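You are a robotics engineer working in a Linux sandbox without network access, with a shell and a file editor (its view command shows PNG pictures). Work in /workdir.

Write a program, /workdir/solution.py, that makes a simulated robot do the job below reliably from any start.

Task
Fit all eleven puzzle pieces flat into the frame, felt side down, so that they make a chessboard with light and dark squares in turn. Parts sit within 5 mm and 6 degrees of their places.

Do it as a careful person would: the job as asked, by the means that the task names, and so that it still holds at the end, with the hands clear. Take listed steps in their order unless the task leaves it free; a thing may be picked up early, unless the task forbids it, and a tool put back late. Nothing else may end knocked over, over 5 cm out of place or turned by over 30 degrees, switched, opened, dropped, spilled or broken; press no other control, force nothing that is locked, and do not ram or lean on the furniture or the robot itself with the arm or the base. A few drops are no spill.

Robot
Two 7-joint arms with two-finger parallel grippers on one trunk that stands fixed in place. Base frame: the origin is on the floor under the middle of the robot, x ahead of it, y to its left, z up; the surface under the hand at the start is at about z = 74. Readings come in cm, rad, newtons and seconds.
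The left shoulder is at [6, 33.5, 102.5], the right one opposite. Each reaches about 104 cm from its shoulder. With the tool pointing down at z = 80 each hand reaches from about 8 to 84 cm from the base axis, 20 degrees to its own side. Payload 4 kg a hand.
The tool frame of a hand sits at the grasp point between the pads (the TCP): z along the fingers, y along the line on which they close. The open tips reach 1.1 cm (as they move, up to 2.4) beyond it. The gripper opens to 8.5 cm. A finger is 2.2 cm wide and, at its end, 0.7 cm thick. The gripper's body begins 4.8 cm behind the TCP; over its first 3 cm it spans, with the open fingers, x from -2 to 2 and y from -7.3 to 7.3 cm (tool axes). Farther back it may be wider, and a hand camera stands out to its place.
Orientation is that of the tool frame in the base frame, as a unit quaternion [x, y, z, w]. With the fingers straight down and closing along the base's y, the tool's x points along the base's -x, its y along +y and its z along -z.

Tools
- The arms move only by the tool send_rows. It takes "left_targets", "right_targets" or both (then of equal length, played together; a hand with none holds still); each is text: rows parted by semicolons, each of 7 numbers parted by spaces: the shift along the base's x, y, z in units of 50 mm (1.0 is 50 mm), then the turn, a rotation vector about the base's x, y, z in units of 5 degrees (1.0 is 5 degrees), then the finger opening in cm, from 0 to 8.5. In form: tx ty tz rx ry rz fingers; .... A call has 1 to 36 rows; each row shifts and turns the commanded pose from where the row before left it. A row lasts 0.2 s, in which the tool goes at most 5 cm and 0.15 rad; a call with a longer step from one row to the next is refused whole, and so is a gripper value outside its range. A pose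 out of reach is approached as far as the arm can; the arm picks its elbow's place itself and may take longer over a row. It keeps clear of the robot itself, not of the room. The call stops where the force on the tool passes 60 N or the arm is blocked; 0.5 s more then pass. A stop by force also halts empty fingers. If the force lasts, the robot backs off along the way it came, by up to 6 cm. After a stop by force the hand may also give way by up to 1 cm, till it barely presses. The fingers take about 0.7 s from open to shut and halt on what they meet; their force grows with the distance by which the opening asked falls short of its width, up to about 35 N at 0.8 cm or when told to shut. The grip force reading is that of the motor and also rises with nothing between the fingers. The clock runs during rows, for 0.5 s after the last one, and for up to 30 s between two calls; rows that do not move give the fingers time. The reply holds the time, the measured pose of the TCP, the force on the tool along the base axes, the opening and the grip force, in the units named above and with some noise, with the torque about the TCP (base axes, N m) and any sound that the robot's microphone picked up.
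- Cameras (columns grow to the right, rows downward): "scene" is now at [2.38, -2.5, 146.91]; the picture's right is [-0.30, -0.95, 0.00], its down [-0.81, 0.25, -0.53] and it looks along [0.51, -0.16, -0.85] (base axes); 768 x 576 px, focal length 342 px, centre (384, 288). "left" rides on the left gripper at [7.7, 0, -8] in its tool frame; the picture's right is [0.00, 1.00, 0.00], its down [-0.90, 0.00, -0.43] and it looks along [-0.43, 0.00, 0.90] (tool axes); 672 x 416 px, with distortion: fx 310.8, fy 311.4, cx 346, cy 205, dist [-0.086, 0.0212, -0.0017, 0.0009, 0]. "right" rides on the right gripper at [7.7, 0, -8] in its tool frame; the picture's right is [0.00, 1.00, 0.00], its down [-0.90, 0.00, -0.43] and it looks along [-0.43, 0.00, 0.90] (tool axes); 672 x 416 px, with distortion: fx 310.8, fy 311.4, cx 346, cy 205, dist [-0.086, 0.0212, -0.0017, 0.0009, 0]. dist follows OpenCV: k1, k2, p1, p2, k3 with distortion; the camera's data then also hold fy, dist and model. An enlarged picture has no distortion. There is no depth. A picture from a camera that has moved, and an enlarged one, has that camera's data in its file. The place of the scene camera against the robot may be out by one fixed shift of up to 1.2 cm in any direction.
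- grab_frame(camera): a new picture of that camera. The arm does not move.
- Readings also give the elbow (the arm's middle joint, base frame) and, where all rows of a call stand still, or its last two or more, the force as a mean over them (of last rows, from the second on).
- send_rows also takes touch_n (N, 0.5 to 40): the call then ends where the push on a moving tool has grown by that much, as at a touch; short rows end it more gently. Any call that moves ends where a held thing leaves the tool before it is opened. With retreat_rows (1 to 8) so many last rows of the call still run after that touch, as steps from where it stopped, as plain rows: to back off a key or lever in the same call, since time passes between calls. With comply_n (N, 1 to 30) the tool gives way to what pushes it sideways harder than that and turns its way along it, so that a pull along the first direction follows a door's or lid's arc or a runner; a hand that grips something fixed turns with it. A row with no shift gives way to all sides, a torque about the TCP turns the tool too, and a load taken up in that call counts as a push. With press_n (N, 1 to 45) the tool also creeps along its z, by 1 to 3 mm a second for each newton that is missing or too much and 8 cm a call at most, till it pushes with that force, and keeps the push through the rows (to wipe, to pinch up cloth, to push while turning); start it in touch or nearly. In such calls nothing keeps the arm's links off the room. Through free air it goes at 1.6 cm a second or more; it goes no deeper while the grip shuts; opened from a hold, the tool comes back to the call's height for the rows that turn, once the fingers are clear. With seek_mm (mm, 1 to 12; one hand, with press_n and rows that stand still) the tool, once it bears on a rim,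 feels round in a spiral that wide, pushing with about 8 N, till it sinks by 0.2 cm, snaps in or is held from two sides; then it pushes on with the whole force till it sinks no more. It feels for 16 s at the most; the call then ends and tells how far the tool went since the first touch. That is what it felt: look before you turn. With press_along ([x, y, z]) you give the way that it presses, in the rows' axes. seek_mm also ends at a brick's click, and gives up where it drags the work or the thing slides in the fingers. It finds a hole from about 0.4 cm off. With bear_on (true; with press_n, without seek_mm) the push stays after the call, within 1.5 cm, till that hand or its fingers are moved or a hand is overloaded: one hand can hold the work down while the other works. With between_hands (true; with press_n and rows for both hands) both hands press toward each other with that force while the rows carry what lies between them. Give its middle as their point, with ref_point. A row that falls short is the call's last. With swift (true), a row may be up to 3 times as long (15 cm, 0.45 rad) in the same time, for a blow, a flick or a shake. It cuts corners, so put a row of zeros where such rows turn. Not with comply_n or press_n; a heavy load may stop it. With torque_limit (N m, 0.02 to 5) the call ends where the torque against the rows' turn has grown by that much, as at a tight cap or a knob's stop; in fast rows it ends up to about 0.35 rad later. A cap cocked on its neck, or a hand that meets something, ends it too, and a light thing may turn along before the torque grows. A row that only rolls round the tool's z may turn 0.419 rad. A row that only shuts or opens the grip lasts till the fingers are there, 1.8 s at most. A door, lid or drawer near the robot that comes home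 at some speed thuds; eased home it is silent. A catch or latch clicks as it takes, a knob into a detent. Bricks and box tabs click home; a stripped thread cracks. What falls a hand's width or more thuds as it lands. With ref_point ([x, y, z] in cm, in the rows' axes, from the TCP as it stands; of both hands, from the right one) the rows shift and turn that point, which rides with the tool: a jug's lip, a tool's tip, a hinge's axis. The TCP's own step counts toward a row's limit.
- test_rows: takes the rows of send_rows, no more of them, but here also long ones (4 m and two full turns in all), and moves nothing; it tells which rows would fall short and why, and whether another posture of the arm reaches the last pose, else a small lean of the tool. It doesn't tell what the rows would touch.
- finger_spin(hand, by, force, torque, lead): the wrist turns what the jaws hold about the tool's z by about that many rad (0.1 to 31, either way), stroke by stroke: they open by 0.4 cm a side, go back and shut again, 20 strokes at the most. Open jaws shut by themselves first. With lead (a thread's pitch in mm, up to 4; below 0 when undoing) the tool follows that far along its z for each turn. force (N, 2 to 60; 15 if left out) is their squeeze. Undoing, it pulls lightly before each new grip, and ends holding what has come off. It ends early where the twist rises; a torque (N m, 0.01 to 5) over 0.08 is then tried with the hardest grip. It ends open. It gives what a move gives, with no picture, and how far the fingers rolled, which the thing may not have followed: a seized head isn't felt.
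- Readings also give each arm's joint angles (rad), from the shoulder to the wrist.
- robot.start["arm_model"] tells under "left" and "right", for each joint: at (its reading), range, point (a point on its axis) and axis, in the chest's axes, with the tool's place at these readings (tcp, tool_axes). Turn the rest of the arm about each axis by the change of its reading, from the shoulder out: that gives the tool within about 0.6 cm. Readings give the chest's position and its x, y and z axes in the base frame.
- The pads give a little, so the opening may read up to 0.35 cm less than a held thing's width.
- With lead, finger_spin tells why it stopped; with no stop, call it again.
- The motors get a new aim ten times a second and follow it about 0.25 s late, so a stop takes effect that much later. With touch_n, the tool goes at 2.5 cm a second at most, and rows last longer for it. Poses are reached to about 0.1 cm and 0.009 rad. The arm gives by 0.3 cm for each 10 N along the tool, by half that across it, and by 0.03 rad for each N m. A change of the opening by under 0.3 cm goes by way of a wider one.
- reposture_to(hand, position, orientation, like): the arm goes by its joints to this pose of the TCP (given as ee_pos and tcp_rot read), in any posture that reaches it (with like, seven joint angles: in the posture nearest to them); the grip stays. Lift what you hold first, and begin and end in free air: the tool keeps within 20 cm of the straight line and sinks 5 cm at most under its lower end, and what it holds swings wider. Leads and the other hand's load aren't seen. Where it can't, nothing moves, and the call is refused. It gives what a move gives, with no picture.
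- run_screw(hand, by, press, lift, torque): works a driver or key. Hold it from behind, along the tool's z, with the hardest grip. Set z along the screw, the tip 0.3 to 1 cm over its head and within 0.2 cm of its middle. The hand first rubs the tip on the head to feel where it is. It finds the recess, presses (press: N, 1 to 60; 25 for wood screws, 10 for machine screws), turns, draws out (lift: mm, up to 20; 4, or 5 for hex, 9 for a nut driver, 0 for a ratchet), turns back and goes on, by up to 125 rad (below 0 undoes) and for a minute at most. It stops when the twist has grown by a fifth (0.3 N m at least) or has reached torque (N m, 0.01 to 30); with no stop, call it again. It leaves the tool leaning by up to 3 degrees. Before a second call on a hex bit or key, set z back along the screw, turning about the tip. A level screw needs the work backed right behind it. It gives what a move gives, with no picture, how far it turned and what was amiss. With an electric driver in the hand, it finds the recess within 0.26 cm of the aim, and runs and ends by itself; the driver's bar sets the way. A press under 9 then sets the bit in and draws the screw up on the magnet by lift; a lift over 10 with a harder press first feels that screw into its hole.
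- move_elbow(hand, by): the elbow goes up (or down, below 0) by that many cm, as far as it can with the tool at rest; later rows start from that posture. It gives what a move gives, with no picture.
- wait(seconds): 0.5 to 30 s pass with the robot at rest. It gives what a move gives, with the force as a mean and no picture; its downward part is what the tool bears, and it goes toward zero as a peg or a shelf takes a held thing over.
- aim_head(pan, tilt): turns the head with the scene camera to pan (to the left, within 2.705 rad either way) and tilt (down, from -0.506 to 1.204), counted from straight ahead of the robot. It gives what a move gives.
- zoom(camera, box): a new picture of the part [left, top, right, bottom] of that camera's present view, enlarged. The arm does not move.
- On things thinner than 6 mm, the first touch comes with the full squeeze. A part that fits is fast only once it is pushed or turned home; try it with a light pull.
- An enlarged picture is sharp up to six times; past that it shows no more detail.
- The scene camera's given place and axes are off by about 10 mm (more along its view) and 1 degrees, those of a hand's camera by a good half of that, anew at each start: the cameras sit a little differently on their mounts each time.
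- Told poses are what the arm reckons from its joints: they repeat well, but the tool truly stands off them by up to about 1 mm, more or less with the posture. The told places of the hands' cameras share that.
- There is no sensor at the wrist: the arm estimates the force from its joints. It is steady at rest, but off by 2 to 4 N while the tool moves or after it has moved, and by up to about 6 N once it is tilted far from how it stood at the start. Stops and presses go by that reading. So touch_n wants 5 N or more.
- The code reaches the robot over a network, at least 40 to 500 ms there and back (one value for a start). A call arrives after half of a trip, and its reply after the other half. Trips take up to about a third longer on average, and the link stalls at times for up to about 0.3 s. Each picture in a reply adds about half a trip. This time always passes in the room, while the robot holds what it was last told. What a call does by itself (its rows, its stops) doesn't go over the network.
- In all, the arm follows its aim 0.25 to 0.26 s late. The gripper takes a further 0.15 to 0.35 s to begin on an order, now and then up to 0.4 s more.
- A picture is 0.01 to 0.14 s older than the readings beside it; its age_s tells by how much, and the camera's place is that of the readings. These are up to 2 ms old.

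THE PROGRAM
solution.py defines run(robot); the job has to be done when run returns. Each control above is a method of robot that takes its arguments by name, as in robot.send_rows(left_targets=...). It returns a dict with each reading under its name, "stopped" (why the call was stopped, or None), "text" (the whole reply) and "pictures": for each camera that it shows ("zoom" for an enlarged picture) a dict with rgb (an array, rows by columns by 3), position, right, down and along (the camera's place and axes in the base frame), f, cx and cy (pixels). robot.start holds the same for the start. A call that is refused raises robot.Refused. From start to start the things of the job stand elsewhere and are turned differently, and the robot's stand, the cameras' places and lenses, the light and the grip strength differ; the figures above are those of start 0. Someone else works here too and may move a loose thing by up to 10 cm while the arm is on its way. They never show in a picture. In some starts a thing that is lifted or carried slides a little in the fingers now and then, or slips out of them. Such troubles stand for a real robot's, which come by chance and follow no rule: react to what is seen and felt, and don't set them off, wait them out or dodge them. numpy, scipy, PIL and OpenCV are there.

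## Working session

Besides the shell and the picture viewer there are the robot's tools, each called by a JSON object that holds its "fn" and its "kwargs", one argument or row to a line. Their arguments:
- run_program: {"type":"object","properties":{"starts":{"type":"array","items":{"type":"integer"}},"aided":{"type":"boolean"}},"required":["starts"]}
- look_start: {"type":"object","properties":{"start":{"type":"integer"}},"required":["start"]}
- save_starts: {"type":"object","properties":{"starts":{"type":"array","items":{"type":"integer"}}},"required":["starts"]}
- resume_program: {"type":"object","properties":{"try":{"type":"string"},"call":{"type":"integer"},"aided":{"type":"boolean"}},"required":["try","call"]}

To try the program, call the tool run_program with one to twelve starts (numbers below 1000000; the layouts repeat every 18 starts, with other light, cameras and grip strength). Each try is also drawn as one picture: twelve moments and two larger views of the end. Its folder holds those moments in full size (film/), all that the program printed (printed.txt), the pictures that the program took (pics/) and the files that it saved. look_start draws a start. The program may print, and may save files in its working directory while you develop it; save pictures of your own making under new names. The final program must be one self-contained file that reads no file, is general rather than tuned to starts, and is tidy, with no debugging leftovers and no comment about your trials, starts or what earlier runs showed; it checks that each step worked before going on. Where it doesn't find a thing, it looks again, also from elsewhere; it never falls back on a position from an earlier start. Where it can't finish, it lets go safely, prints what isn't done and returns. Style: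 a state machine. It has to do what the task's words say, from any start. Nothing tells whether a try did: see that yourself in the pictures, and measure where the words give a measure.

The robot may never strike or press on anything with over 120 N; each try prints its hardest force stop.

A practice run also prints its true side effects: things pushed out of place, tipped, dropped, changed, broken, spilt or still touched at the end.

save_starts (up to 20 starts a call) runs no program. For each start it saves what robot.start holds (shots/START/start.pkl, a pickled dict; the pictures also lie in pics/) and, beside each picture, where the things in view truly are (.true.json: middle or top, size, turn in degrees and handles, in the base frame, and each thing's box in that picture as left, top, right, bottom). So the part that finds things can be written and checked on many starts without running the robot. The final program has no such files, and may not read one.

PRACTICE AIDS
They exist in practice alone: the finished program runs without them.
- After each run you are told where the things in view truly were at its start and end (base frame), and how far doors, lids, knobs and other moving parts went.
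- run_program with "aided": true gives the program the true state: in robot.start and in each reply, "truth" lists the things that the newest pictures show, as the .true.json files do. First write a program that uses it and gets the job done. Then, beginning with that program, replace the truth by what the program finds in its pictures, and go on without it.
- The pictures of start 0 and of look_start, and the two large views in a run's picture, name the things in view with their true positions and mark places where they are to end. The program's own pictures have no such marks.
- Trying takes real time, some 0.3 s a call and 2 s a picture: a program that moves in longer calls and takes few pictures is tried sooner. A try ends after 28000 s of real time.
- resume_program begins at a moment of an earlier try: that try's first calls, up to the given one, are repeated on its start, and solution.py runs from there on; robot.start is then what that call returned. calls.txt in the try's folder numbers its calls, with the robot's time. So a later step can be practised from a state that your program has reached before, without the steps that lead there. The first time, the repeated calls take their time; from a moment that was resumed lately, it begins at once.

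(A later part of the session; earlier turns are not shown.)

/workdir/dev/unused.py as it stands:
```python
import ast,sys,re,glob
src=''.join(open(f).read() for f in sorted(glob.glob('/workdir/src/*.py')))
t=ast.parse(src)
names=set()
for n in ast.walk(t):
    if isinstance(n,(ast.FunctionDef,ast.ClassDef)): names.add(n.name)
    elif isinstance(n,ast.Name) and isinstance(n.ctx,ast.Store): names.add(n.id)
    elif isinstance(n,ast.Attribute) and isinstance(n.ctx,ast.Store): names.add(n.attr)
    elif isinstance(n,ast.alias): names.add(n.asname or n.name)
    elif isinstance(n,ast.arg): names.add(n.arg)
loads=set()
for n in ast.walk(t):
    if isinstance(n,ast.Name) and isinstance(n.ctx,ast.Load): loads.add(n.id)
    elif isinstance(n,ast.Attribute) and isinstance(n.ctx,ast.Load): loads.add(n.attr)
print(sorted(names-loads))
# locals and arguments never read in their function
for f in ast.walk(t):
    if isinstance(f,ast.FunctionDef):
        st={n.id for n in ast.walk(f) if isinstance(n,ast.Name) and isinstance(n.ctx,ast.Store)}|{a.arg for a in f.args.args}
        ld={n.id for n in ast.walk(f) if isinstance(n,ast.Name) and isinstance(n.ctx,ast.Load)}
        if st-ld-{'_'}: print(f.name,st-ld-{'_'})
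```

View /workdir/runs/027_start2004/film.png

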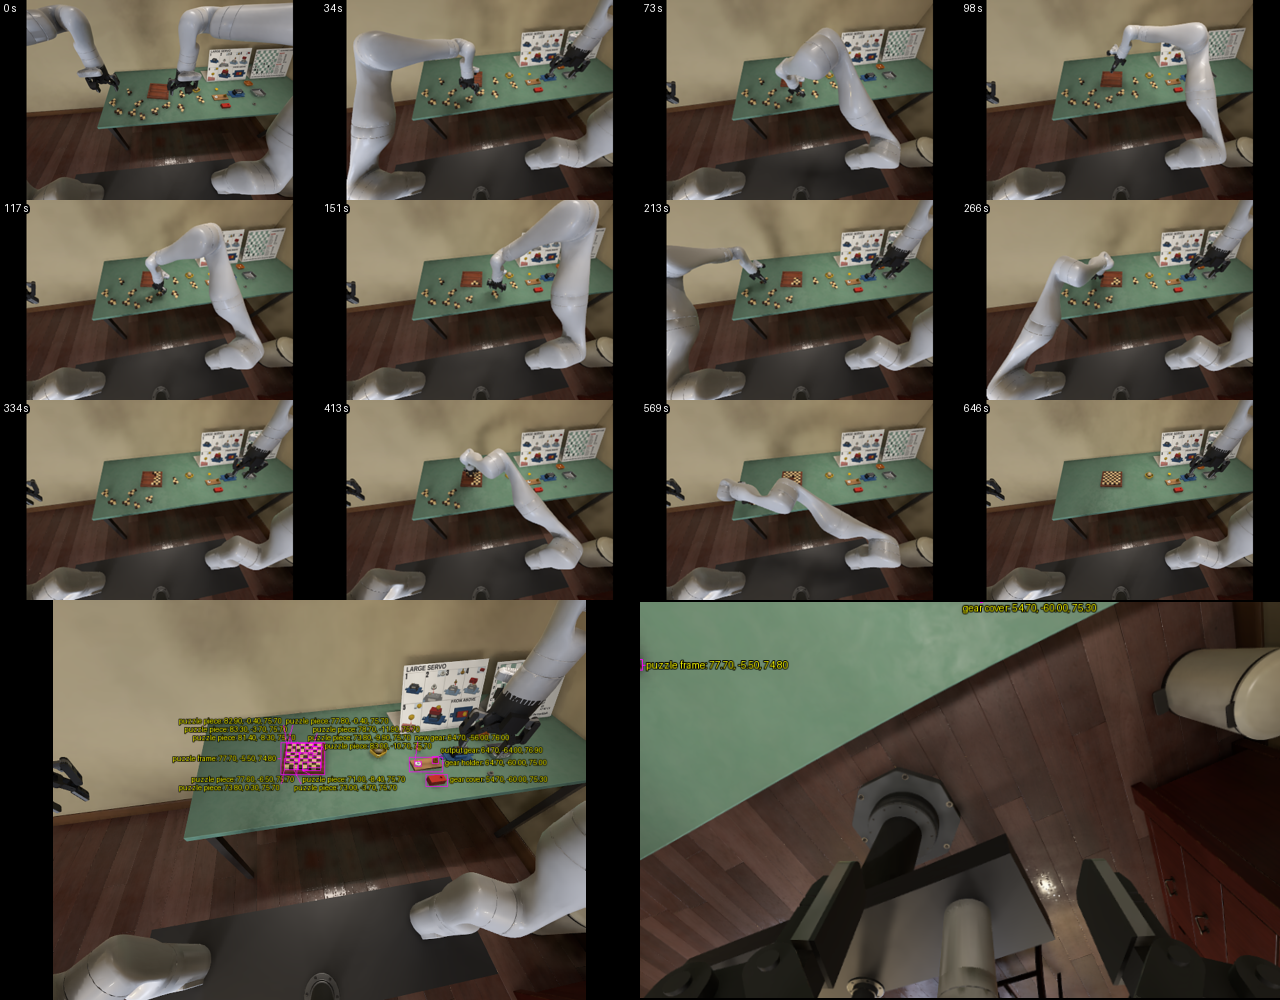

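```bash
cd /workdir; cp -r src tmp/src_027; ./build.sh final; python dev/unused.py; awk 'length>120' solution.py | wc -l; grep -nE "open\(|pickle|truth|import |print\(" solution.py; python -m pyflakes solution.py 2>&1 | head; cat src/a_geometry.py
```

```text
1938 solution.py
['_', '__init__', 'align', 'approach', 'calibrate', 'carry', 'grasp', 'insert', 'inspect', 'nudge', 'plan', 'press', 'release', 'search', 'set_down', 'slipped', 'survey', 'sweep', 'tip_over', 'verify']
0
11:from collections import Counter, namedtuple
12:from contextlib import suppress
13:from enum import Enum
14:from itertools import permutations, product
16:import cv2
17:import numpy as np
18:from scipy.ndimage import distance_transform_edt, gaussian_filter1d
19:from scipy.optimize import least_squares, linear_sum_assignment, minimize
20:from scipy.spatial.transform import Rotation, Slerp
1455:            print("All eleven pieces lie in the frame.")
1458:            print(f"Not finished ({reason}). Pieces not in the frame: {', '.join(left) or 'none, but not confirmed'}.")
1880:        print(f"Piece {PATTERNS[self.index]} slipped in the fingers or out of them.")
python3.13: No module named pyflakes
"""Fit the eleven pieces of a chessboard puzzle into their frame.

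The head camera finds the frame and the pieces. The hand cameras are calibrated on a piece and
then measure each piece before the grip, in the fingers, and against the frame and its neighbours.
A planner picks the turn of the board, the order, the arm and the grip, and sets a piece down for
a new grip where no single grip serves. A state machine runs the job and checks every step. A piece
that has been moved or has slipped is sought anew, turned over if it has tumbled, and taken up again.

Lengths are in cm, angles in rad, and a pose is a 4 x 4 matrix.
"""
from collections import Counter, namedtuple
from contextlib import suppress
from enum import Enum
from itertools import permutations, product

import cv2
import numpy as np
from scipy.ndimage import distance_transform_edt, gaussian_filter1d
from scipy.optimize import least_squares, linear_sum_assignment, minimize
from scipy.spatial.transform import Rotation, Slerp

DEG = np.pi / 180
UP = np.array([0.0, 0.0, 1.0])
SIDES = ((1, 0), (0, 1), (-1, 0), (0, -1))
AXES = (*np.eye(3), *-np.eye(3))

# The puzzle: each piece from above, row by row, with its light and dark squares.
PATTERNS = ("L./DL/LD/D.", ".DL/.LD/LD.", ".L.L/LDLD", ".D/DL/.D/.L", "LD/DL/L./D.", "LD/DL/.D",
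            ".D./DLD/.DL", ".DL/DLD/..L", "LDL/DL./L..", ".D./DL./LDL", "LDLD/DL..")
CELL, THICK, BEVEL = 2.0, 1.8, 0.05
STEEP = 50 * DEG                    # a piece that slopes less falls on its felt; one that slopes more has tumbled
PLAY = 0.1                          # gap between neighbours in the finished board
FRAME_OUT, FRAME_IN = 9.65, 8.05    # half widths of the frame
RIM, FLOOR = 1.6, 0.8               # heights over the table
SEAT = FLOOR + THICK                # top of a piece that lies in the frame

# The robot.
TABLE_Z = 74.0                      # rough height of the table; the arms feel for the true one
UPPER_ARM, FOREARM, WRIST = 42.07, 31.44, 30.95
CAMERA_AT, CAMERA_ALONG = np.array([7.7, 0.0, -8.0]), np.array([-0.43, 0.0, 0.90])
WIDE_OPEN = 8.5
PAD = 1.1                           # half width of a finger
OPEN_BY, RELEASE_BY = 1.6, 0.8      # how much wider than the piece the fingers stand before and after a grip

# Kinds of edge and colours of face that the cameras measure.
BETWEEN, LIGHT_SIDE, DARK_SIDE, RIM_SIDE = range(4)
DARK, LIGHT, FELT = range(3)


# ------------------------------------------------------------------------------------ poses

def make_pose(rotation, position):
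    pose = np.zeros(np.shape(rotation)[:-2] + (4, 4))
    pose[..., :3, :3], pose[..., :3, 3], pose[..., 3, 3] = rotation, position, 1.0
    return pose


def flat_pose(x, y, z, yaw=0.0):
    return make_pose(Rotation.from_rotvec(yaw * UP).as_matrix(), (x, y, z))


def twist(values):
    """The pose for a shift and a rotation vector."""
    return make_pose(Rotation.from_rotvec(values[3:]).as_matrix(), values[:3])


def untwist(pose):
    return np.r_[pose[:3, 3], Rotation.from_matrix(pose[:3, :3]).as_rotvec()]


def between(first, second):
    """The second pose as seen from the first."""
    return np.linalg.inv(first) @ second


def place(pose, points):
    """Points given in a pose's frame, in the outer frame; takes a stack of poses too."""
    return points @ np.swapaxes(pose[..., :3, :3], -1, -2) + pose[..., None, :3, 3]


def raised(pose, height):
    pose = pose.copy()
    pose[..., 2, 3] += height
    return pose


def yaw_of(pose):
    return np.arctan2(pose[..., 1, 0], pose[..., 0, 0])


def slope_of(pose):
    return np.arccos(np.clip(pose[..., 2, 2], -1, 1))


def flattened(pose, z):
    return flat_pose(pose[0, 3], pose[1, 3], z, yaw_of(pose))


def wrap(angle, period=2 * np.pi):
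    return (angle + period / 2) % period - period / 2


def unit(vectors):
    return vectors / np.maximum(np.linalg.norm(vectors, axis=-1, keepdims=True), 1e-9)


def ramp(values, low, high):
    return np.clip((values - low) / (high - low), 0, 1)


def mismatch(first, second):
    """Distance and angle between two poses."""
    step = untwist(between(first, second))
    return np.linalg.norm(step[:3]), np.linalg.norm(step[3:])


def tool_axes(yaw, lean):
    """Fingers down and the camera toward yaw; a lean swings the fingertips to the camera's side."""
    ahead = np.array([np.cos(yaw), np.sin(yaw), 0.0])
    x = np.cos(lean) * ahead + np.sin(lean) * UP
    z = np.sin(lean) * ahead - np.cos(lean) * UP
    return np.column_stack([x, np.cross(z, x), z])


# --------------------------------------------------------------------------------- the hand

def tip_reach(opening):
    """How far the fingertips stand beyond the TCP."""
    return np.interp(opening, (0, 2, 3, 4, 5, 6, 7, 8.5), (2.40, 2.44, 2.38, 2.27, 2.11, 1.90, 1.63, 1.12))


def finger_points(opening):
    """Points all over both fingers, in the tool frame."""
    levels = ((0, PAD, 0.7), (0.5, PAD, 0.8), (1, PAD, 0.9), (2, PAD, 1.4), (3.5, 1.4, 2.4))
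    return np.array([(x * half, side * (opening / 2 + y * thick), tip_reach(opening) - back)
                     for (back, half, thick), side, x, y
                     in product(levels, (-1, 1), (-1, -0.5, 0, 0.5, 1), (0, 0.5, 1))])


def body_points():
    """Points on the gripper's linkage, body, camera and wrist, in the tool frame."""
    linkage = product((-2, 2), (-5.5, -3, 0, 3, 5.5), (-3.0,))
    body = product((-2, 2), (-7.3, -4, 0, 4, 7.3), (-4.8,))
    barrel = product((-4.5, 0, 4.5), (-4.5, 0, 4.5), (-9.0, -15.0, -22.0, -WRIST))
    camera = product((5.3, 10.5), (-2.5, 2.5), (-7.0, -12.0))
    return np.array([*linkage, *body, *barrel, *camera])


def hand_points(*openings):
    return np.concatenate([body_points(), *map(finger_points, openings)])


def hand_boxes(tool, opening):
    """The fingers and the body as boxes that can hide things from the hand's camera."""
    tip, half = tip_reach(opening), opening / 2
    boxes = [((-2.0, -7.3, -12.0), (2.0, 7.3, -4.8))]
    for wide, out, low, high in ((PAD, 1.2, tip - 2, tip), (1.4, 2.6, tip - 4.5, tip - 2), (2.0, 4.0, -4.8, tip - 4.5)):
        boxes += [((-wide, half, low), (wide, half + out, high)), ((-wide, -half - out, low), (wide, -half, high))]
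    return tool, np.array(boxes)


def hidden(points, eye, solids, margin=0.2):
    """Which points lie behind one of the solids, each a pose with its boxes."""
    result = np.zeros(len(points), bool)
    for pose, boxes in solids:
        inverse = np.linalg.inv(pose)
        start, end = place(inverse, points)[:, None], place(inverse, eye[None])
        way = np.where(abs(end - start) < 1e-9, 1e-9, end - start)
        low, high = (boxes[:, 0] - margin - start) / way, (boxes[:, 1] + margin - start) / way
        enter, leave = np.minimum(low, high).max(2), np.maximum(low, high).min(2)
        result |= ((enter < leave) & (leave > 0) & (enter < 1)).any(1)
    return result


# ------------------------------------------------------------------------------- the puzzle

Faces = namedtuple("Faces", "points normals colours cubes")
Grip = namedtuple("Grip", "tool width depth cost")


class Shape:
    """One piece. Its frame lies in the middle of its top, z up."""

    def __init__(self, pattern):
        squares = [(x, -y, mark == "L") for y, row in enumerate(pattern.split("/"))
                   for x, mark in enumerate(row) if mark != "."]
        grid = np.array(squares)[:, :2]
        self.cells = CELL * (grid - (grid.min(0) + grid.max(0)) / 2)
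        self.light = np.array([light for _, _, light in squares])
        self.tops = np.c_[self.cells, np.zeros(len(grid))]
        self.cubes = self.tops - THICK / 2 * UP
        self.boxes = np.stack([self.tops - (CELL / 2, CELL / 2, THICK), self.tops + (CELL / 2, CELL / 2, 0)], 1)
        self.corners = np.array([(x + dx, y + dy, z) for (x, y), dx, dy, z
                                 in product(self.cells, (-1, 1), (-1, 1), (0, -THICK))])
        self.edges = self._edges({(x, y) for x, y, _ in squares}, squares)
        self.light_edges = self.edges[self.edges[:, 6] != DARK_SIDE]
        self.faces = self._faces()
        self.grips = self._grips()
        self.tools = np.array([grip.tool for grip in self.grips])

    def _edges(self, taken, squares):
        """Rows of point, outward normal and kind along the edges of the top."""
        rows = []
        for (x, y, light), middle in zip(squares, self.cells):
            for nx, ny in SIDES:
                inner = (x + nx, y + ny) in taken
                if inner and not light:
                    continue
                kind = BETWEEN if inner else LIGHT_SIDE if light else DARK_SIDE
                out = {BETWEEN: 0.993, LIGHT_SIDE: 0.969, DARK_SIDE: 0.945}[kind]    # where the bevels show the edge
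                rows += [(middle[0] + nx * out - ny * s, middle[1] + ny * out + nx * s, -BEVEL, nx, ny, 0, kind)
                         for s in np.linspace(-0.6, 0.6, 5)]
        return np.array(rows)

    def _faces(self):
        """Points all over the outside, with the outward normal, the colour and the cube of each."""
        rows = []
        for (number, cube), normal in product(enumerate(self.cubes), AXES):
            if np.linalg.norm(cube + CELL * normal - self.cubes, axis=1).min() > 0.1:
                colour = FELT if normal[2] < 0 else LIGHT if self.light[number] else DARK
                for a, b in product((-0.72, 0, 0.72), repeat=2):
                    out = normal + a * np.roll(normal, 1) + b * np.roll(normal, 2)
                    rows.append((cube + out * (CELL, CELL, THICK) / 2, normal, colour, number))
        return Faces(*map(np.array, zip(*rows)))

    def _grips(self):
        """All tool poses in which both pads meet flat, opposite sides of the piece."""
        grips = []
        pad = np.array(list(product(np.linspace(-PAD, PAD, 23), np.arange(0.05, 3, 0.1))))
        for yaw, lean, depth in product(np.arange(4) * 90 * DEG, np.array([-18, 0, 10, 18, 25, 31, 37]) * DEG,
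                                        (0.78, 1.35)):
            axes = tool_axes(yaw, lean)
            ahead = np.array([np.cos(yaw), np.sin(yaw), 0.0])
            along, across = self.tops @ ahead, self.tops @ axes[:, 1]
            tip_z = PAD * abs(np.sin(lean)) - depth
            points = pad[:, :1] * axes[:, 0] - pad[:, 1:] * axes[:, 2] + tip_z * UP
            patch = points[points[:, 2] < 0] @ ahead
            for at in np.arange(-4, 4.01, 0.25):
                near = (along + 1.25 > at + patch.min()) & (along - 1.25 < at + patch.max())
                if not near.any():
                    continue
                low, high = across[near].min(), across[near].max()
                width = high - low + CELL - PLAY
                on_cell = abs(at + patch[:, None] - along) <= CELL / 2 + 1e-6
                both = (on_cell & (abs(across - low) < 0.1)).any(1) & (on_cell & (abs(across - high) < 0.1)).any(1)
                if width > 6 or both.mean() < 0.7 or np.ptp(patch[both]) < 1.2:
                    continue
                lever = abs(at + patch[both].mean() - along.mean())
                cost = (1.5 * (1 - both.mean()) + 0.35 * lever + 0.1 * lever ** 2 + 0.7 * (depth < 1)
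                        + abs(lean) / (25 * DEG) + 0.6 * (lean < 0) + 0.3 * (width > 5) + 0.2 * (width < 3))
                tip = at * ahead + (low + high) / 2 * axes[:, 1] + tip_z * UP
                grips.append(Grip(make_pose(axes, tip - tip_reach(width) * axes[:, 2]), width, depth, cost))
        return sorted(grips, key=lambda grip: grip.cost)

    def grips_from_above(self, pose):
        """Grips on any two faces, with the fingertips at the middle of a cube, for a piece that has tumbled."""
        highest = place(pose, self.corners)[:, 2].max()
        for cube, y, angle in product(self.cubes, AXES, np.arange(0, 360, 10) * DEG):
            row = self.cubes[np.linalg.norm(np.cross(self.cubes - cube, y), axis=1) < 0.1]
            z = Rotation.from_rotvec(angle * y).apply(np.roll(y, 1))
            width, tip = np.ptp(row @ y) + (THICK if y[2] else CELL - PLAY), (row[0] + row[-1]) / 2
            if width > 6 or (cube != row[0]).any() or pose[2, :3] @ z > -np.cos(42 * DEG):
                continue
            tool = make_pose(np.column_stack([np.cross(y, z), y, z]), tip - tip_reach(width) * z)
            points = place(pose @ tool, hand_points(width + OPEN_BY))
            if not hidden(points, pose[:3, 3] + 1000 * UP, [(pose, self.boxes)]).any():
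                lever = np.linalg.norm(np.cross(tip - self.cubes.mean(0), y))
                yield Grip(tool, width, highest - points[:, 2].min(), 0.35 * lever + 3 * (1 + pose[2, :3] @ z))


def frame_edges():
    """Rows of point, outward normal and kind round the frame, whose own frame lies on the table."""
    return np.array([(nx * FRAME_OUT - ny * s, ny * FRAME_OUT + nx * s, RIM, nx, ny, 0, RIM_SIDE)
                     for (nx, ny), s in product(SIDES, np.linspace(-9.2, 9.2, 47))])


def moved_edges(pose, edges):
    return np.c_[place(pose, edges[:, :3]), edges[:, 3:6] @ pose[:3, :3].T, edges[:, 6]]


def square_of(points):
    """Column and row of the board's squares under points given in the frame's own frame."""
    return np.floor(points[..., :2] / CELL + 4).astype(int)


def solve_puzzle(shapes):
    """The pose of every piece in the frame, such that the colours alternate."""
    options = [[] for _ in range(64)]
    for index, shape in enumerate(shapes):
        for turn, column, row in product(range(4), range(8), range(8)):
            pose = flat_pose(0, 0, SEAT, turn * 90 * DEG)
            pose[:2, 3] = CELL * (np.array([column, row]) - 3.5) - place(pose, shape.tops)[0, :2]
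            squares = square_of(place(pose, shape.tops))
            if squares.min() >= 0 and squares.max() < 8 and np.all(squares.sum(1) % 2 == shape.light):
                bits = [int(bit) for bit in squares @ (1, 8)]
                options[min(bits)].append((index, sum(1 << bit for bit in bits), pose))

    def fill(covered, chosen):
        if len(chosen) == len(shapes):
            return [chosen[index] for index in range(len(shapes))]
        first_free = (~covered & (covered + 1)).bit_length() - 1
        for index, bits, pose in options[first_free]:
            if index not in chosen and not covered & bits:
                solution = fill(covered | bits, {**chosen, index: pose})
                if solution:
                    return solution
        return None

    return fill(0, {})


class Puzzle:
    """The pieces, their places in the frame, and the gaps that their true poses leave."""
    WALL = -1

    def __init__(self):
        self.shapes = [Shape(pattern) for pattern in PATTERNS]
        self.slots = solve_puzzle(self.shapes)
        self.owner = {}
        for index, (shape, slot) in enumerate(zip(self.shapes, self.slots)):
            self.owner.update({tuple(square): index for square in square_of(place(slot, shape.tops))})
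        self.joints = []
        for (column, row), index in self.owner.items():
            for nx, ny in SIDES:
                other = self.owner.get((column + nx, row + ny), self.WALL)
                if other < index:
                    middle = CELL * (np.array([column, row]) - 3.5) + (nx, ny)
                    self.joints += [(index, other, middle + (-ny * s, nx * s), (nx, ny)) for s in (-0.9, 0.9)]
        self.closing = np.zeros((len(self.joints), len(self.shapes), 3))
        for k, (index, other, point, (nx, ny)) in enumerate(self.joints):
            for piece, sign in ((index, 1), (other, -1)):
                if piece != self.WALL:
                    x, y = point - self.slots[piece][:2, 3]
                    self.closing[k, piece] = sign * np.array([nx, ny, x * ny - y * nx])

    def neighbours(self, index, side):
        """The pieces, or the wall, that a piece meets on one side."""
        return {self.owner.get((column + side[0], row + side[1]), self.WALL)
                for (column, row), owner in self.owner.items() if owner == index} - {index}

    def offset(self, index, pose):
        """Shift and turn of a pose in the frame from the piece's place."""
        slot = self.slots[index]
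        return np.r_[pose[:2, 3] - slot[:2, 3], wrap(yaw_of(pose) - yaw_of(slot))]

    def best_pose(self, index, seated, alone=False):
        """Where a piece leaves the widest gaps, and the narrowest of them.

        Alone, it keeps clear of all that lies in the frame. Else it may touch that, to leave room for later pieces.
        """
        free = [index] if alone else [k for k in range(len(self.shapes)) if k == index or k not in seated]
        lying = {self.WALL, index, *seated}
        rows = [k for k, (a, b, _, _) in enumerate(self.joints) if {a, b} <= lying | set(free) and {a, b} & set(free)]
        gaps = PLAY - sum((self.closing[rows, k] @ self.offset(k, pose) for k, pose in seated.items() if k != index),
                          np.zeros(len(rows)))
        closing = self.closing[rows][:, free].reshape(len(rows), 3 * len(free))
        may_touch = np.array([not alone and set(self.joints[k][:2]) <= lying for k in rows], bool)
        wanted, stiff = (2.3 if alone else 1.5) * PLAY, np.tile((1, 1, 6), len(free))

        def residuals(moves):
            left = gaps - closing @ moves
            return np.r_[np.where(may_touch, 4 * np.minimum(left, 0), np.maximum(wanted - left, 0) ** 2 / PLAY),
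                         0.1 * stiff * moves]

        moves = least_squares(residuals, np.zeros(3 * len(free))).x if rows else np.zeros(3)
        x, y, turn = moves.reshape(-1, 3)[free.index(index)]
        slot = self.slots[index]
        narrowest = (gaps - closing @ moves).min() if rows else wanted
        return flat_pose(slot[0, 3] + x, slot[1, 3] + y, SEAT, yaw_of(slot) + turn), narrowest

    def intruder(self, index, seated):
        """The seated piece that reaches farthest into a piece's place."""
        rows = [k for k, joint in enumerate(self.joints) if index in joint[:2]]
        return max(seated, key=lambda k: np.max(self.closing[rows, k] @ self.offset(k, seated[k])))
```

```bash
cd /workdir; cat src/b_vision.py src/c_arm.py
```

```text
# ----------------------------------------------------------------------------------- vision

Fit = namedtuple("Fit", "pose support spread marks")
Marks = namedtuple("Marks", "points kinds pixels normals")

# How far a fit may stray from its first guess: x, y, z and the turns about them.
NEARBY = np.array([0.1, 0.1, 0.005, 0.02 * DEG, 0.02 * DEG, 1.5 * DEG])
FLAT = np.array([2, 2, 0.005, 0.02 * DEG, 0.02 * DEG, 20 * DEG])
ON_TABLE = np.array([1, 1, 0.1, 0.25 * DEG, 0.25 * DEG, 10 * DEG])
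GRIPPED = np.array([0.15, 0.15, 0.06, 0.6 * DEG, 0.6 * DEG, 1.5 * DEG])
SLIDING = np.array([0.5, 0.12, 0.5, 0.7 * DEG, 10 * DEG, 1.2 * DEG])    # between pads that close along y
RESTING = np.array([2, 2, 0.4, 3 * DEG, 3 * DEG, 20 * DEG])
LEVEL = np.array([2, 2, 1.0, 0.4 * DEG, 0.4 * DEG, 20 * DEG])
ANY_WAY = np.array([2, 2, 1.0, 10 * DEG, 10 * DEG, 20 * DEG])


class View:
    """A picture without distortion, with the solids that hide parts of it."""

    def __init__(self, picture, mount=np.eye(4), solids=()):
        axes = np.column_stack([picture["right"], picture["down"], picture["along"]])
        self.told = make_pose(Rotation.from_matrix(axes).as_matrix(), picture["position"])
        self.pose = self.told @ mount
        self.eye = self.pose[:3, 3]
        self.focal = picture["f"]
        self.centre = np.array([picture["cx"], picture["cy"]]) - 0.5
        self.solids = list(solids)
        self.rgb = np.asarray(picture["rgb"], np.float32)
        self.size = np.array(self.rgb.shape[1::-1])
        # Colours count against the table's own, so that shade and colour cast drop out.
        self.red, self.green, blue = cv2.split(cv2.GaussianBlur(self.rgb, (0, 0), 0.8) + 4)
        tones = np.log([self.red / self.green, self.green / blue, self.green])
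        greenish = (tones[0] < -0.08) & (tones[1] > 0.04)
        usual = np.median(tones[:, greenish], axis=1) if greenish.sum() > 3000 else (-0.21, 0.21, np.median(tones[2]))
        self.warmth, yellowness, brightness = tones - np.reshape(usual, (3, 1, 1))
        self.layers = np.dstack([self.rgb, self.warmth]).astype(np.float32)
        self.not_table = ramp(self.warmth, 0.07, 0.19)
        self.table = (self.warmth < 0.11) & (self.green > blue)
        self.light = ramp(yellowness - 0.85 * self.warmth + 0.1 * brightness, -0.35, -0.19)
        self.dark = (1 - self.light) * (1 - 0.6 * ramp(self.warmth + 0.3 * brightness, 0.45, 0.65))
        self.felt = ramp(yellowness - self.warmth, 0.12, 0.3)

    def to_pixels(self, local):
        return local[..., :2] / np.maximum(local[..., 2:], 1e-3) * self.focal + self.centre

    def project(self, points):
        return self.to_pixels((points - self.eye) @ self.pose[:3, :3])

    def on_plane(self, pixels, z):
        rays = np.c_[(pixels - self.centre) / self.focal, np.ones(len(pixels))] @ self.pose[:3, :3].T
        return self.eye + rays * (z - self.eye[2]) / np.minimum(rays[:, 2:], -0.05)

    def sees(self, points, solids=(), border=3):
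        pixels = self.project(points)
        inside = np.all((pixels > border) & (pixels < self.size - 1 - border), axis=1)
        return inside & ~hidden(points, self.eye, [*self.solids, *solids])

    def sample(self, image, points, outside=0.0):
        """An image's values where a grid of points in space appears in it."""
        return cv2.remap(np.asarray(image, np.float32), self.project(points).astype(np.float32), None,
                         cv2.INTER_LINEAR, borderValue=outside)


def square_grid(middle, z, count, step):
    """Points on a level square, indexed [y, x], with count steps to each side of the middle."""
    x, y = np.meshgrid(*(c + step * np.arange(-count, count + 1) for c in middle[:2]))
    return np.dstack([x, y, np.full_like(x, z)])


def turned(image, yaw):
    """A square map in axes that are turned by yaw about its middle."""
    middle = (len(image) - 1) / 2
    return cv2.warpAffine(image, cv2.getRotationMatrix2D((middle, middle), yaw / DEG, 1), image.shape[::-1])


def find_marks(view, pose, edges, reach):
    """Seek each model edge in the picture, at most reach away from where the pose puts it."""
    points, normals, kinds = place(pose, edges[:, :3]), edges[:, 3:6] @ pose[:3, :3].T, edges[:, 6].astype(int)
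    pixels = view.project(points)
    tangents = view.project(points + 0.1 * np.cross(pose[:3, 2], normals)) - pixels
    across = unit(tangents[:, ::-1] * (1, -1))
    scale = np.sum(across * (view.project(points + 0.1 * normals) - pixels), axis=1) / 0.1
    across *= np.sign(scale)[:, None]
    limit = np.maximum(reach * abs(scale), 1.5)
    on_rim = kinds[:, None] == RIM_SIDE
    wall = on_rim * np.maximum(np.sum(across * (view.project(points - RIM * UP) - pixels), axis=1, keepdims=True), 0)
    steps = np.arange(-np.ceil(limit.max()) - 3, np.ceil(limit.max() + wall.max()) + 3.1, 0.5)
    lines = pixels[:, None] + across[:, None] * steps[:, None]
    profile = np.mean([cv2.remap(view.layers, (lines + k * tangents[:, None]).astype(np.float32), None,
                                 cv2.INTER_LINEAR, borderMode=cv2.BORDER_REPLICATE)
                       for k in (-1.2, -0.6, 0, 0.6, 1.2)], axis=0)
    fall = -2 * gaussian_filter1d(profile[..., :3], 2.0, axis=1, order=1)
    weights = np.array([(0.7, 0.7, -0.4), (0.9, 0.6, -0.5), (0, 0, 0), (1, -1, 0)])
    strength = np.where(kinds[:, None] == DARK_SIDE, np.linalg.norm(fall, axis=2) * 0.7,
                        np.einsum("nsc,nc->ns", fall, weights[kinds]))
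    # Where the rim's outer wall shows, both its top and its foot must be there, and then the table.
    foot = np.minimum(np.arange(len(steps)) + np.rint(2 * wall).astype(int), len(steps) - 1)
    beyond = np.minimum(foot + 6, len(steps) - 1)
    strength = np.sqrt(np.maximum(strength, 0) * np.maximum(np.take_along_axis(strength, foot, 1), 0))
    peaks = np.zeros_like(strength)
    peaks[:, 1:-1] = strength[:, 1:-1] * (strength[:, 1:-1] >= np.maximum(strength[:, :-2], strength[:, 2:]))
    peaks *= ~on_rim | (np.take_along_axis(profile[..., 3], beyond, 1) < 0.2)
    nearness = np.maximum(1 - 0.5 * (steps / limit[:, None]) ** 2, 0) * (abs(steps) <= limit[:, None])
    best, rows = np.clip((peaks * nearness).argmax(1), 1, len(steps) - 2), np.arange(len(edges))
    before, peak, after = (strength[rows, best + k] for k in (-1, 0, 1))
    offset = steps[best] + 0.25 * (before - after) / np.minimum(before - 2 * peak + after, -1e-6)
    needed = np.array([5.0, 5.0, 3.0, 2.0])[kinds]
    found = (peaks * nearness)[rows, best] > needed
    return Marks(edges[found, :3], kinds[found], (pixels + across * offset[:, None])[found], across[found])


def mark_errors(view, in_camera, marks):
    """How far each mark lies off its edge, in cm at the thing, and what is normal for that."""
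    local = place(in_camera, marks.points)
    size = local[:, 2] / view.focal
    return np.sum((view.to_pixels(local) - marks.pixels) * marks.normals, axis=1) * size, np.hypot(0.02, 0.3 * size)


def visible_edges(view, pose, edges, solids):
    """The edges that stand out in a view: those between squares and those on the outline."""
    points, kinds = place(pose, edges[:, :3]), edges[:, 6]
    facing = np.sum(unit(view.eye - points) * (edges[:, 3:6] @ pose[:3, :3].T), axis=1)
    clear = (kinds == BETWEEN) | (kinds == RIM_SIDE) | (facing < 0)
    return edges[clear & view.sees(points, solids)]


def fit_pose(view, guess, edges, freedom, reaches=(0.5, 0.2, 0.1), solids=()):
    """Move a thing's pose until its edges lie on those of the picture.

    The result tells which share of the visible edges bears the pose out, and how sure it is.
    """
    pose, support, spread = guess, 0.0, freedom
    marks = Marks(np.zeros((0, 3)), np.zeros(0), np.zeros((0, 2)), np.zeros((0, 2)))
    for reach in reaches:
        shown = visible_edges(view, pose, edges, solids)
        marks = find_marks(view, pose, shown, reach) if len(shown) >= 10 else marks
        if len(shown) < 10 or len(marks.points) < 8:
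            return Fit(guess, 0.0, freedom, marks)
        for _ in range(6):
            in_camera = between(view.pose, pose)
            errors, noise = mark_errors(view, in_camera, marks)
            local = place(in_camera, marks.points)
            push = np.c_[marks.normals, -np.sum(marks.normals * local[:, :2], axis=1) / local[:, 2]] @ in_camera[:3, :3]
            jacobian = np.c_[push, np.cross(marks.points, push)]
            weights = 1 / (1 + (errors / np.maximum(reach / 3, 1.5 * noise)) ** 2) ** 2 / noise ** 2 / 2
            information = jacobian.T @ (weights[:, None] * jacobian) + np.diag(freedom ** -2.0)
            slope = jacobian.T @ (weights * errors) + untwist(between(guess, pose)) / freedom ** 2
            pose = pose @ twist(-np.linalg.solve(information, slope))
        good = abs(errors) < 2.2 * noise
        support = np.sum(marks.kinds[good] != DARK_SIDE) / max(np.sum(shown[:, 6] != DARK_SIDE), 5)
        spread = np.sqrt(np.diag(np.linalg.inv(information)))
    return Fit(pose, support, spread, Marks(*(part[good] for part in marks)))


def match_shapes(view, shapes, plane, radius, explained=None):
    """For each shape, the score and the pose of its best match with its top in the plane, near its origin.

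    Every square that the picture bears out counts for the match, unless known things explain it,
    and every other counts against it.
    """
    step = 0.2
    inner = int(radius / step)
    count = int(np.hypot(inner, inner) + 5.5 / step)
    grid = place(plane, square_grid((0, 0), 0, count, step))
    solid = np.min([view.sample(view.not_table, grid - down * plane[:3, 2], 1.0) for down in (0, 0.5, 1, 1.5)], axis=0)
    seen = view.sees(grid.reshape(-1, 3), border=0).reshape(solid.shape)
    taken = 0 if explained is None else view.sample(explained, grid)
    maps = [np.where(seen, 2 * solid * view.sample(share, grid) - 1 - taken, -0.3).astype(np.float32)
            for share in (view.dark, view.light)]
    quarter_turns = [[np.rint(place(flat_pose(0, 0, 0, k * 90 * DEG), shape.tops)[:, :2] / step).astype(int)
                      for k in range(4)] for shape in shapes]
    best = [(-np.inf, None)] * len(shapes)
    for yaw in np.arange(0, 90, 3) * DEG:
        means = [cv2.blur(turned(image, yaw), (9, 9)) for image in maps]
        for index, shape in enumerate(shapes):
            for k, cells in enumerate(quarter_turns[index]):
                scores = sum(means[int(is_light)][y - inner:y + inner + 1, x - inner:x + inner + 1]
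                             for (x, y), is_light in zip(cells + count, shape.light))
                _, score, _, at = cv2.minMaxLoc(scores)
                if score > best[index][0]:
                    x, y = step * (np.array(at) - inner)
                    best[index] = score, plane @ flat_pose(0, 0, 0, yaw) @ flat_pose(x, y, 0, k * 90 * DEG)
    return best


class Evidence:
    """What several views say about the faces of a piece, whichever way it lies.

    Each view comes with a map of what known things explain in it, and a map of where it counts at all.
    """
    KNOWN, CLEAR = 3, 4                 # the layers after those of the colours

    def __init__(self, shape, views, maps):
        self.shape, self.views, self.layers = shape, views, []
        for view, (known, clear) in zip(views, maps):
            felt = cv2.erode(cv2.dilate(view.felt, None, iterations=5), None, iterations=3)    # with the wood round it
            layers = np.dstack([view.not_table * view.dark, view.not_table * view.light, felt, known])
            layers = np.dstack([layers * clear[..., None], clear])
            self.layers.append(cv2.GaussianBlur(layers.astype(np.float32), (0, 0), 1.2))

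    def news(self, grid):
        """How far the views that show each point agree that something unknown is there."""
        sums = sum(view.sample(layers, grid) for view, layers in zip(self.views, self.layers))
        known, clear = sums[..., self.KNOWN], sums[..., self.CLEAR]
        return np.maximum(sums[..., :self.KNOWN].sum(2) - known, 0) / np.maximum(clear, 1)

    def weigh(self, pose, shifts=np.zeros((1, 3))):
        """For each shift of a pose: its score, and for each cube the area that is borne out and the area in view."""
        faces, sums = self.shape.faces, 0
        points, normals = place(pose, faces.points), faces.normals @ pose[:3, :3].T
        for view, layers in zip(self.views, self.layers):
            eye = view.eye - shifts.mean(0)
            facing = np.sum(unit(eye - points) * normals, axis=1)
            facing *= np.where(faces.colours == FELT, ramp(facing, 0.6, 0.85), 1)       # felt shines at a slant
            areas = CELL ** 2 / 9 * facing / len(self.views)
            front = np.flatnonzero(areas > 0)
            front = front[~hidden(points[front], eye, [(pose, self.shape.boxes)], -0.02)]
            values = view.sample(layers, points[front] + shifts[:, None])
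            right_colour = values[:, np.arange(len(front)), faces.colours[front]]
            values = np.array([right_colour, values[..., self.KNOWN], values[..., self.CLEAR]])
            sums = sums + values @ (areas[front, None] * np.eye(len(self.shape.cubes))[faces.cubes[front]])
        borne_out, known, shown = sums
        return np.sum(2 * borne_out - shown - known, axis=1), borne_out, shown

    def share(self, pose):
        """The share of the area in view that shows where a pose has it."""
        _, borne_out, shown = self.weigh(pose)
        return borne_out.sum() / max(shown.sum(), 1)

    def bears_out(self, pose):
        """Whether each cube shows where a pose has it, and the whole is more than known things."""
        (score,), (borne_out,), (shown,) = self.weigh(pose)
        return np.all(borne_out > 0.6 * shown - 0.4) and score > max(0.2 * shown.sum(), 3)


def match_frame(view, middle, z, radius, solids=()):
    """Score and pose of the best match for a red square rim with the table round it."""
    step = 0.4
    half = int((FRAME_OUT + 1.4) / step)
    grid = square_grid(middle, z + RIM, int(radius / step) + half, step)
    seen = view.sees(grid.reshape(-1, 3), solids, 0).reshape(grid.shape[:2])
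    red = (seen * view.sample(2 * ramp(view.warmth, 0.3, 0.6) - 1, grid)).astype(np.float32)
    table = np.maximum(*(view.sample(view.table, grid - down * UP) for down in (0, RIM)))
    green = (seen * (2 * table - 1)).astype(np.float32)
    out = abs(square_grid((0, 0), 0, half, step)[..., :2]).max(2)
    rim, ring = (out > FRAME_IN) & (out < FRAME_OUT), out > FRAME_OUT
    best = -np.inf, None
    for yaw in np.arange(0, 90, 3) * DEG:
        scores = sum(cv2.matchTemplate(turned(image, yaw), (mask / mask.sum() / 2).astype(np.float32), cv2.TM_CCORR)
                     for image, mask in ((red, rim), (green, ring)))
        _, score, _, at = cv2.minMaxLoc(scores)
        if score > best[0]:
            x, y = step * (np.array(at) - (len(scores) - 1) / 2)
            best = score, flat_pose(*middle[:2], z, yaw) @ flat_pose(x, y, 0)
    return best


def table_outline(view):
    """The table's top in a picture of the head camera, as a mask."""
    table = cv2.morphologyEx(view.table.astype(np.uint8), cv2.MORPH_OPEN, np.ones((5, 5), np.uint8))
    count, labels, stats, _ = cv2.connectedComponentsWithStats(table)
    mask = np.zeros(table.shape, np.uint8)
    if count > 1:
        areas = stats[1:, cv2.CC_STAT_AREA]
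        large = np.isin(labels, 1 + np.flatnonzero(areas > 0.15 * areas.max()))
        cv2.fillConvexPoly(mask, cv2.convexHull(cv2.findNonZero(large.astype(np.uint8))), 1)
    return mask


def light_spots(view, z):
    """Places on the table with about as much light wood as a piece shows."""
    step = 0.4
    grid = square_grid((55, -8), z, int(72 / step), step)
    table = view.table.astype(np.float32)
    brightness = cv2.blur(view.green * table, (61, 61)) / np.maximum(cv2.blur(table, (61, 61)), 1e-3)
    on_table = cv2.erode(table_outline(view), np.ones((5, 5), np.uint8)) > 0
    wood = (view.green > 1.2 * brightness) & (view.warmth > np.where(view.green > 215, 0.15, 0.3))    # glare pales it
    light = view.sample(on_table & wood, grid) > 0.5
    count, labels = cv2.connectedComponents(cv2.dilate(light.astype(np.uint8), np.ones((5, 5), np.uint8)))
    spots = [grid[light & (labels == label)] for label in range(1, count)]
    return [spot.mean(0) for spot in spots if 2.5 < len(spot) * step ** 2 < 90]


def box_round(view, points, margin, least=0.0):
    """The part of a view, in its own proportions, that holds the points."""
    pixels = view.project(points)
    low, high = pixels.min(0) - margin, pixels.max(0) + margin
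    half = view.size / 2 * np.clip(np.max((high - low) / view.size), least, 1)
    middle = np.clip((low + high) / 2, half, view.size - half)
    return [int(round(value)) for value in (*(middle - half), *(middle + half))]


def solve_mount(sightings, table):
    """How a hand's camera sits on its mount, from fits of one piece in views from several sides.

    Gives the correction to the camera's told pose, the piece's pose and the worst disagreement.
    """
    first = flattened(sightings[0][1].pose, table + THICK)
    view_noise = np.array([0.03, 0.03, 0.03, 0.12 * DEG, 0.12 * DEG, 0.12 * DEG])
    priors = np.r_[0.6, 0.6, 1.2, [0.7 * DEG] * 3, 3, 3, 0.02, 0.3, np.tile(view_noise, len(sightings))]

    def residuals(values):
        mount, piece = twist(values[:6] * priors[:6]), first @ flat_pose(*(values[6:10] * priors[6:10]))
        parts = [values]
        for (view, fit), noise in zip(sightings, values[10:].reshape(-1, 6)):
            errors, normal = mark_errors(view, between(view.told @ mount @ twist(noise * view_noise), piece), fit.marks)
            parts.append(errors / normal / 1.5)
        return np.concatenate(parts)

    values = least_squares(residuals, np.zeros(len(priors))).x
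    found = values * priors
    return twist(found[:6]), first @ flat_pose(*found[6:10]), abs(values[10:]).max()


def solve_head_mount(view, anchors):
    """How the head camera sits on its mount, from things that both it and a hand's camera have placed."""
    priors = np.r_[1.2, 1.2, 2.0, [1.0 * DEG] * 3]
    corners = np.array(list(product((-3, 3), (-3, 3), (0,))))
    pixels = view.project(np.concatenate([place(seen, corners) for seen, _ in anchors]))
    points = np.concatenate([place(measured, corners) for _, measured in anchors])

    def residuals(values):
        local = place(np.linalg.inv(view.told @ twist(values * priors)), points)
        return np.r_[values, (view.to_pixels(local) - pixels).ravel()]

    return twist(least_squares(residuals, np.zeros(6), loss="cauchy", f_scale=2).x * priors)


# ------------------------------------------------------------------------------------- arms

NO_WAY = 100.0                      # the cost of what cannot be done
ROWS_PER_CALL = 36


def glide(start, goal, turn=0.0, swing=0.0, count=25):
    """Poses from start to goal that go round the vertical by turn.

    With swing 0 the TCP goes straight, with swing 1 the wrist does.
    """
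    shares = np.linspace(0, 1, count)[:, None]
    rest = Rotation.from_rotvec(-turn * UP) * Rotation.from_matrix(goal[:3, :3] @ start[:3, :3].T)
    turns = Rotation.from_rotvec(shares * turn * UP) * Rotation.from_rotvec(shares * rest.as_rotvec())
    axes, straight = turns.as_matrix() @ start[:3, :3], start + shares[..., None] * (goal - start)
    return make_pose(axes, straight[:, :3, 3] + swing * WRIST * (axes[:, :, 2] - straight[:, :3, 2]) * (1, 1, 0))


def paced(path, step):
    """Poses along a path, at most a step and a like turn apart, and closer at both ends."""
    rotations, positions = Rotation.from_matrix(path[:, :3, :3]), path[:, :3, 3]
    efforts = np.maximum(np.linalg.norm(np.diff(positions, axis=0), axis=1) / step,
                         (rotations[1:] * rotations[:-1].inv()).magnitude() / min(step / 4, 0.13))
    marks = np.r_[0, np.cumsum(efforts + 1e-6)]
    speeds = np.r_[0.4, np.ones(int(marks[-1] + 0.2)), 0.4]
    at = np.minimum(np.r_[0, np.cumsum(speeds)] / speeds.sum() * marks[-1], marks[-1])
    return make_pose(Slerp(marks, rotations)(at).as_matrix(),
                     np.column_stack([np.interp(at, marks, values) for values in positions.T]))


def viewpoint(point, distance, yaw, lean):
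    """The tool pose in which the hand's camera looks at a point."""
    axes = tool_axes(yaw, lean)
    return make_pose(axes, point - axes @ (CAMERA_AT + distance * CAMERA_ALONG))


class Arm:
    """One arm: what it reaches, how it moves and what its camera sees."""

    def __init__(self, robot, side):
        self.robot, self.side = robot, side
        sign = 1 if side == "left" else -1
        self.shoulder = np.array(robot.start["chest position"]) + (6, 33.5 * sign, 0)
        self.rest = make_pose(tool_axes(26 * DEG * sign, 0), (40, 50 * sign, TABLE_Z + 34))
        self.mount, self.calibrated, self.opening = np.eye(4), False, WIDE_OPEN
        self.read(robot.start)

    def read(self, reply):
        axes = Rotation.from_quat(reply[f"{self.side}_tcp_rot"]).as_matrix()
        self.tool = make_pose(axes, reply[f"{self.side}_ee_pos"])
        self.width, self.stopped = reply[f"{self.side}_grip_width"], reply["stopped"]

    def posture(self, tools):
        """The wrist's distance from the shoulder, its bend and its roll, with the elbow up."""
        way = tools[..., :3, 3] - WRIST * tools[..., :3, 2] - self.shoulder
        distance, ahead = np.linalg.norm(way, axis=-1), unit(way)
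        cosine = np.clip((distance ** 2 + FOREARM ** 2 - UPPER_ARM ** 2) / (2 * distance * FOREARM), -1, 1)[..., None]
        forearm = cosine * ahead - np.sqrt(1 - cosine ** 2) * unit(UP - ahead * ahead[..., 2:])
        x, y, z = np.einsum("...i,...ij->j...", forearm, tools[..., :3, :3])
        return distance, np.arccos(np.clip(z, -1, 1)), np.arctan2(y, x)

    def strain(self, tools):
        """How near the arm comes to its limits in each pose; NO_WAY and more beyond them."""
        distance, bend, roll = self.posture(tools)
        nearness = np.array([(distance - 66) / 6, (34 - distance) / 7, (bend - 1.7) / 0.2,
                             (0.75 - bend) / 0.35, (abs(roll) - 2.3) / 0.5])
        return np.sum(1.5 * np.clip(nearness, 0, 2) ** 2 + NO_WAY * (nearness > 1), axis=0)

    def rows(self, path):
        shifts = np.diff(path[:, :3, 3], axis=0) / 5
        turns = Rotation.from_matrix(path[1:, :3, :3] @ np.swapaxes(path[:-1, :3, :3], 1, 2)).as_rotvec() / (5 * DEG)
        return [" ".join(f"{value:.5f}" for value in (*step, self.opening)) for step in np.c_[shifts, turns]]

    def reaches(self, path):
        """Whether the robot itself finds a path from the present pose in reach."""
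        rows = ";".join(self.rows(np.array([self.tool, *path])))
        return "fall short" not in self.robot.test_rows(**{f"{self.side}_targets": rows})["text"]

    def send(self, rows, **options):
        for first in range(0, len(rows), ROWS_PER_CALL):
            text = ";".join(rows[first:first + ROWS_PER_CALL])
            self.read(self.robot.send_rows(**{f"{self.side}_targets": text}, **options))
            if self.stopped:
                return False
        return True

    def follow(self, path, step=4.0, **options):
        """Go along the poses and come to rest; tells whether the whole way was made."""
        poses = paced(np.array([self.tool, *path]), step)
        done = self.send(self.rows(np.array([*poses, poses[-1]])), **options)
        return done and mismatch(self.tool, poses[-1])[0] < 0.6

    def move(self, goal, step=2.5):
        return self.follow([goal], step)

    def feel(self, goal, force=6.0, step=0.15):
        """Creep toward a pose; tells whether it was reached without a touch."""
        return self.follow([goal], step, touch_n=force)

    def settle(self, goal):
        """Go to a nearby pose as exactly as the arm can."""
        for _ in range(3):
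            distance, angle = mismatch(self.tool, goal)
            if distance + 3 * angle < 0.035:
                break
            if not self.move(goal, 1.0):
                return False
        return True

    def lift(self, height):
        """Go straight up, and on where the way ends because a thing has left the fingers."""
        goal = raised(self.tool, height)
        return self.move(goal, 1.5) or "left the tool" in str(self.stopped) and self.move(goal, 1.5)

    def set_fingers(self, opening):
        self.opening = float(np.clip(opening, 0, WIDE_OPEN))
        self.send(self.rows(np.array([self.tool] * 2)))

    def squeezes(self):
        return self.width > self.opening + 0.35

    def holds(self, grip):
        return self.squeezes() and abs(self.width + 0.1 - grip.width) < 0.5

    def straighten(self):
        """Go to the resting pose by the joints, with the elbow up; where the robot refuses that, the arm stays."""
        with suppress(self.robot.Refused):
            self.read(self.robot.reposture_to(hand=self.side, position=self.rest[:3, 3].tolist(),
                                              orientation=Rotation.from_matrix(self.rest[:3, :3]).as_quat().tolist(),
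                                              like=[-0.45, 0.25, 0.0, 1.5, 0.0, 1.4, 0.0]))

    def look(self):
        height, width = self.robot.start["pictures"][self.side]["rgb"].shape[:2]
        picture = self.robot.zoom(camera=self.side, box=[0, 0, width, height])["pictures"]["zoom"]
        # The edges of a held piece show right up to the pads.
        return View(picture, self.mount, [hand_boxes(self.tool, self.width + 0.6 * self.squeezes())])
```

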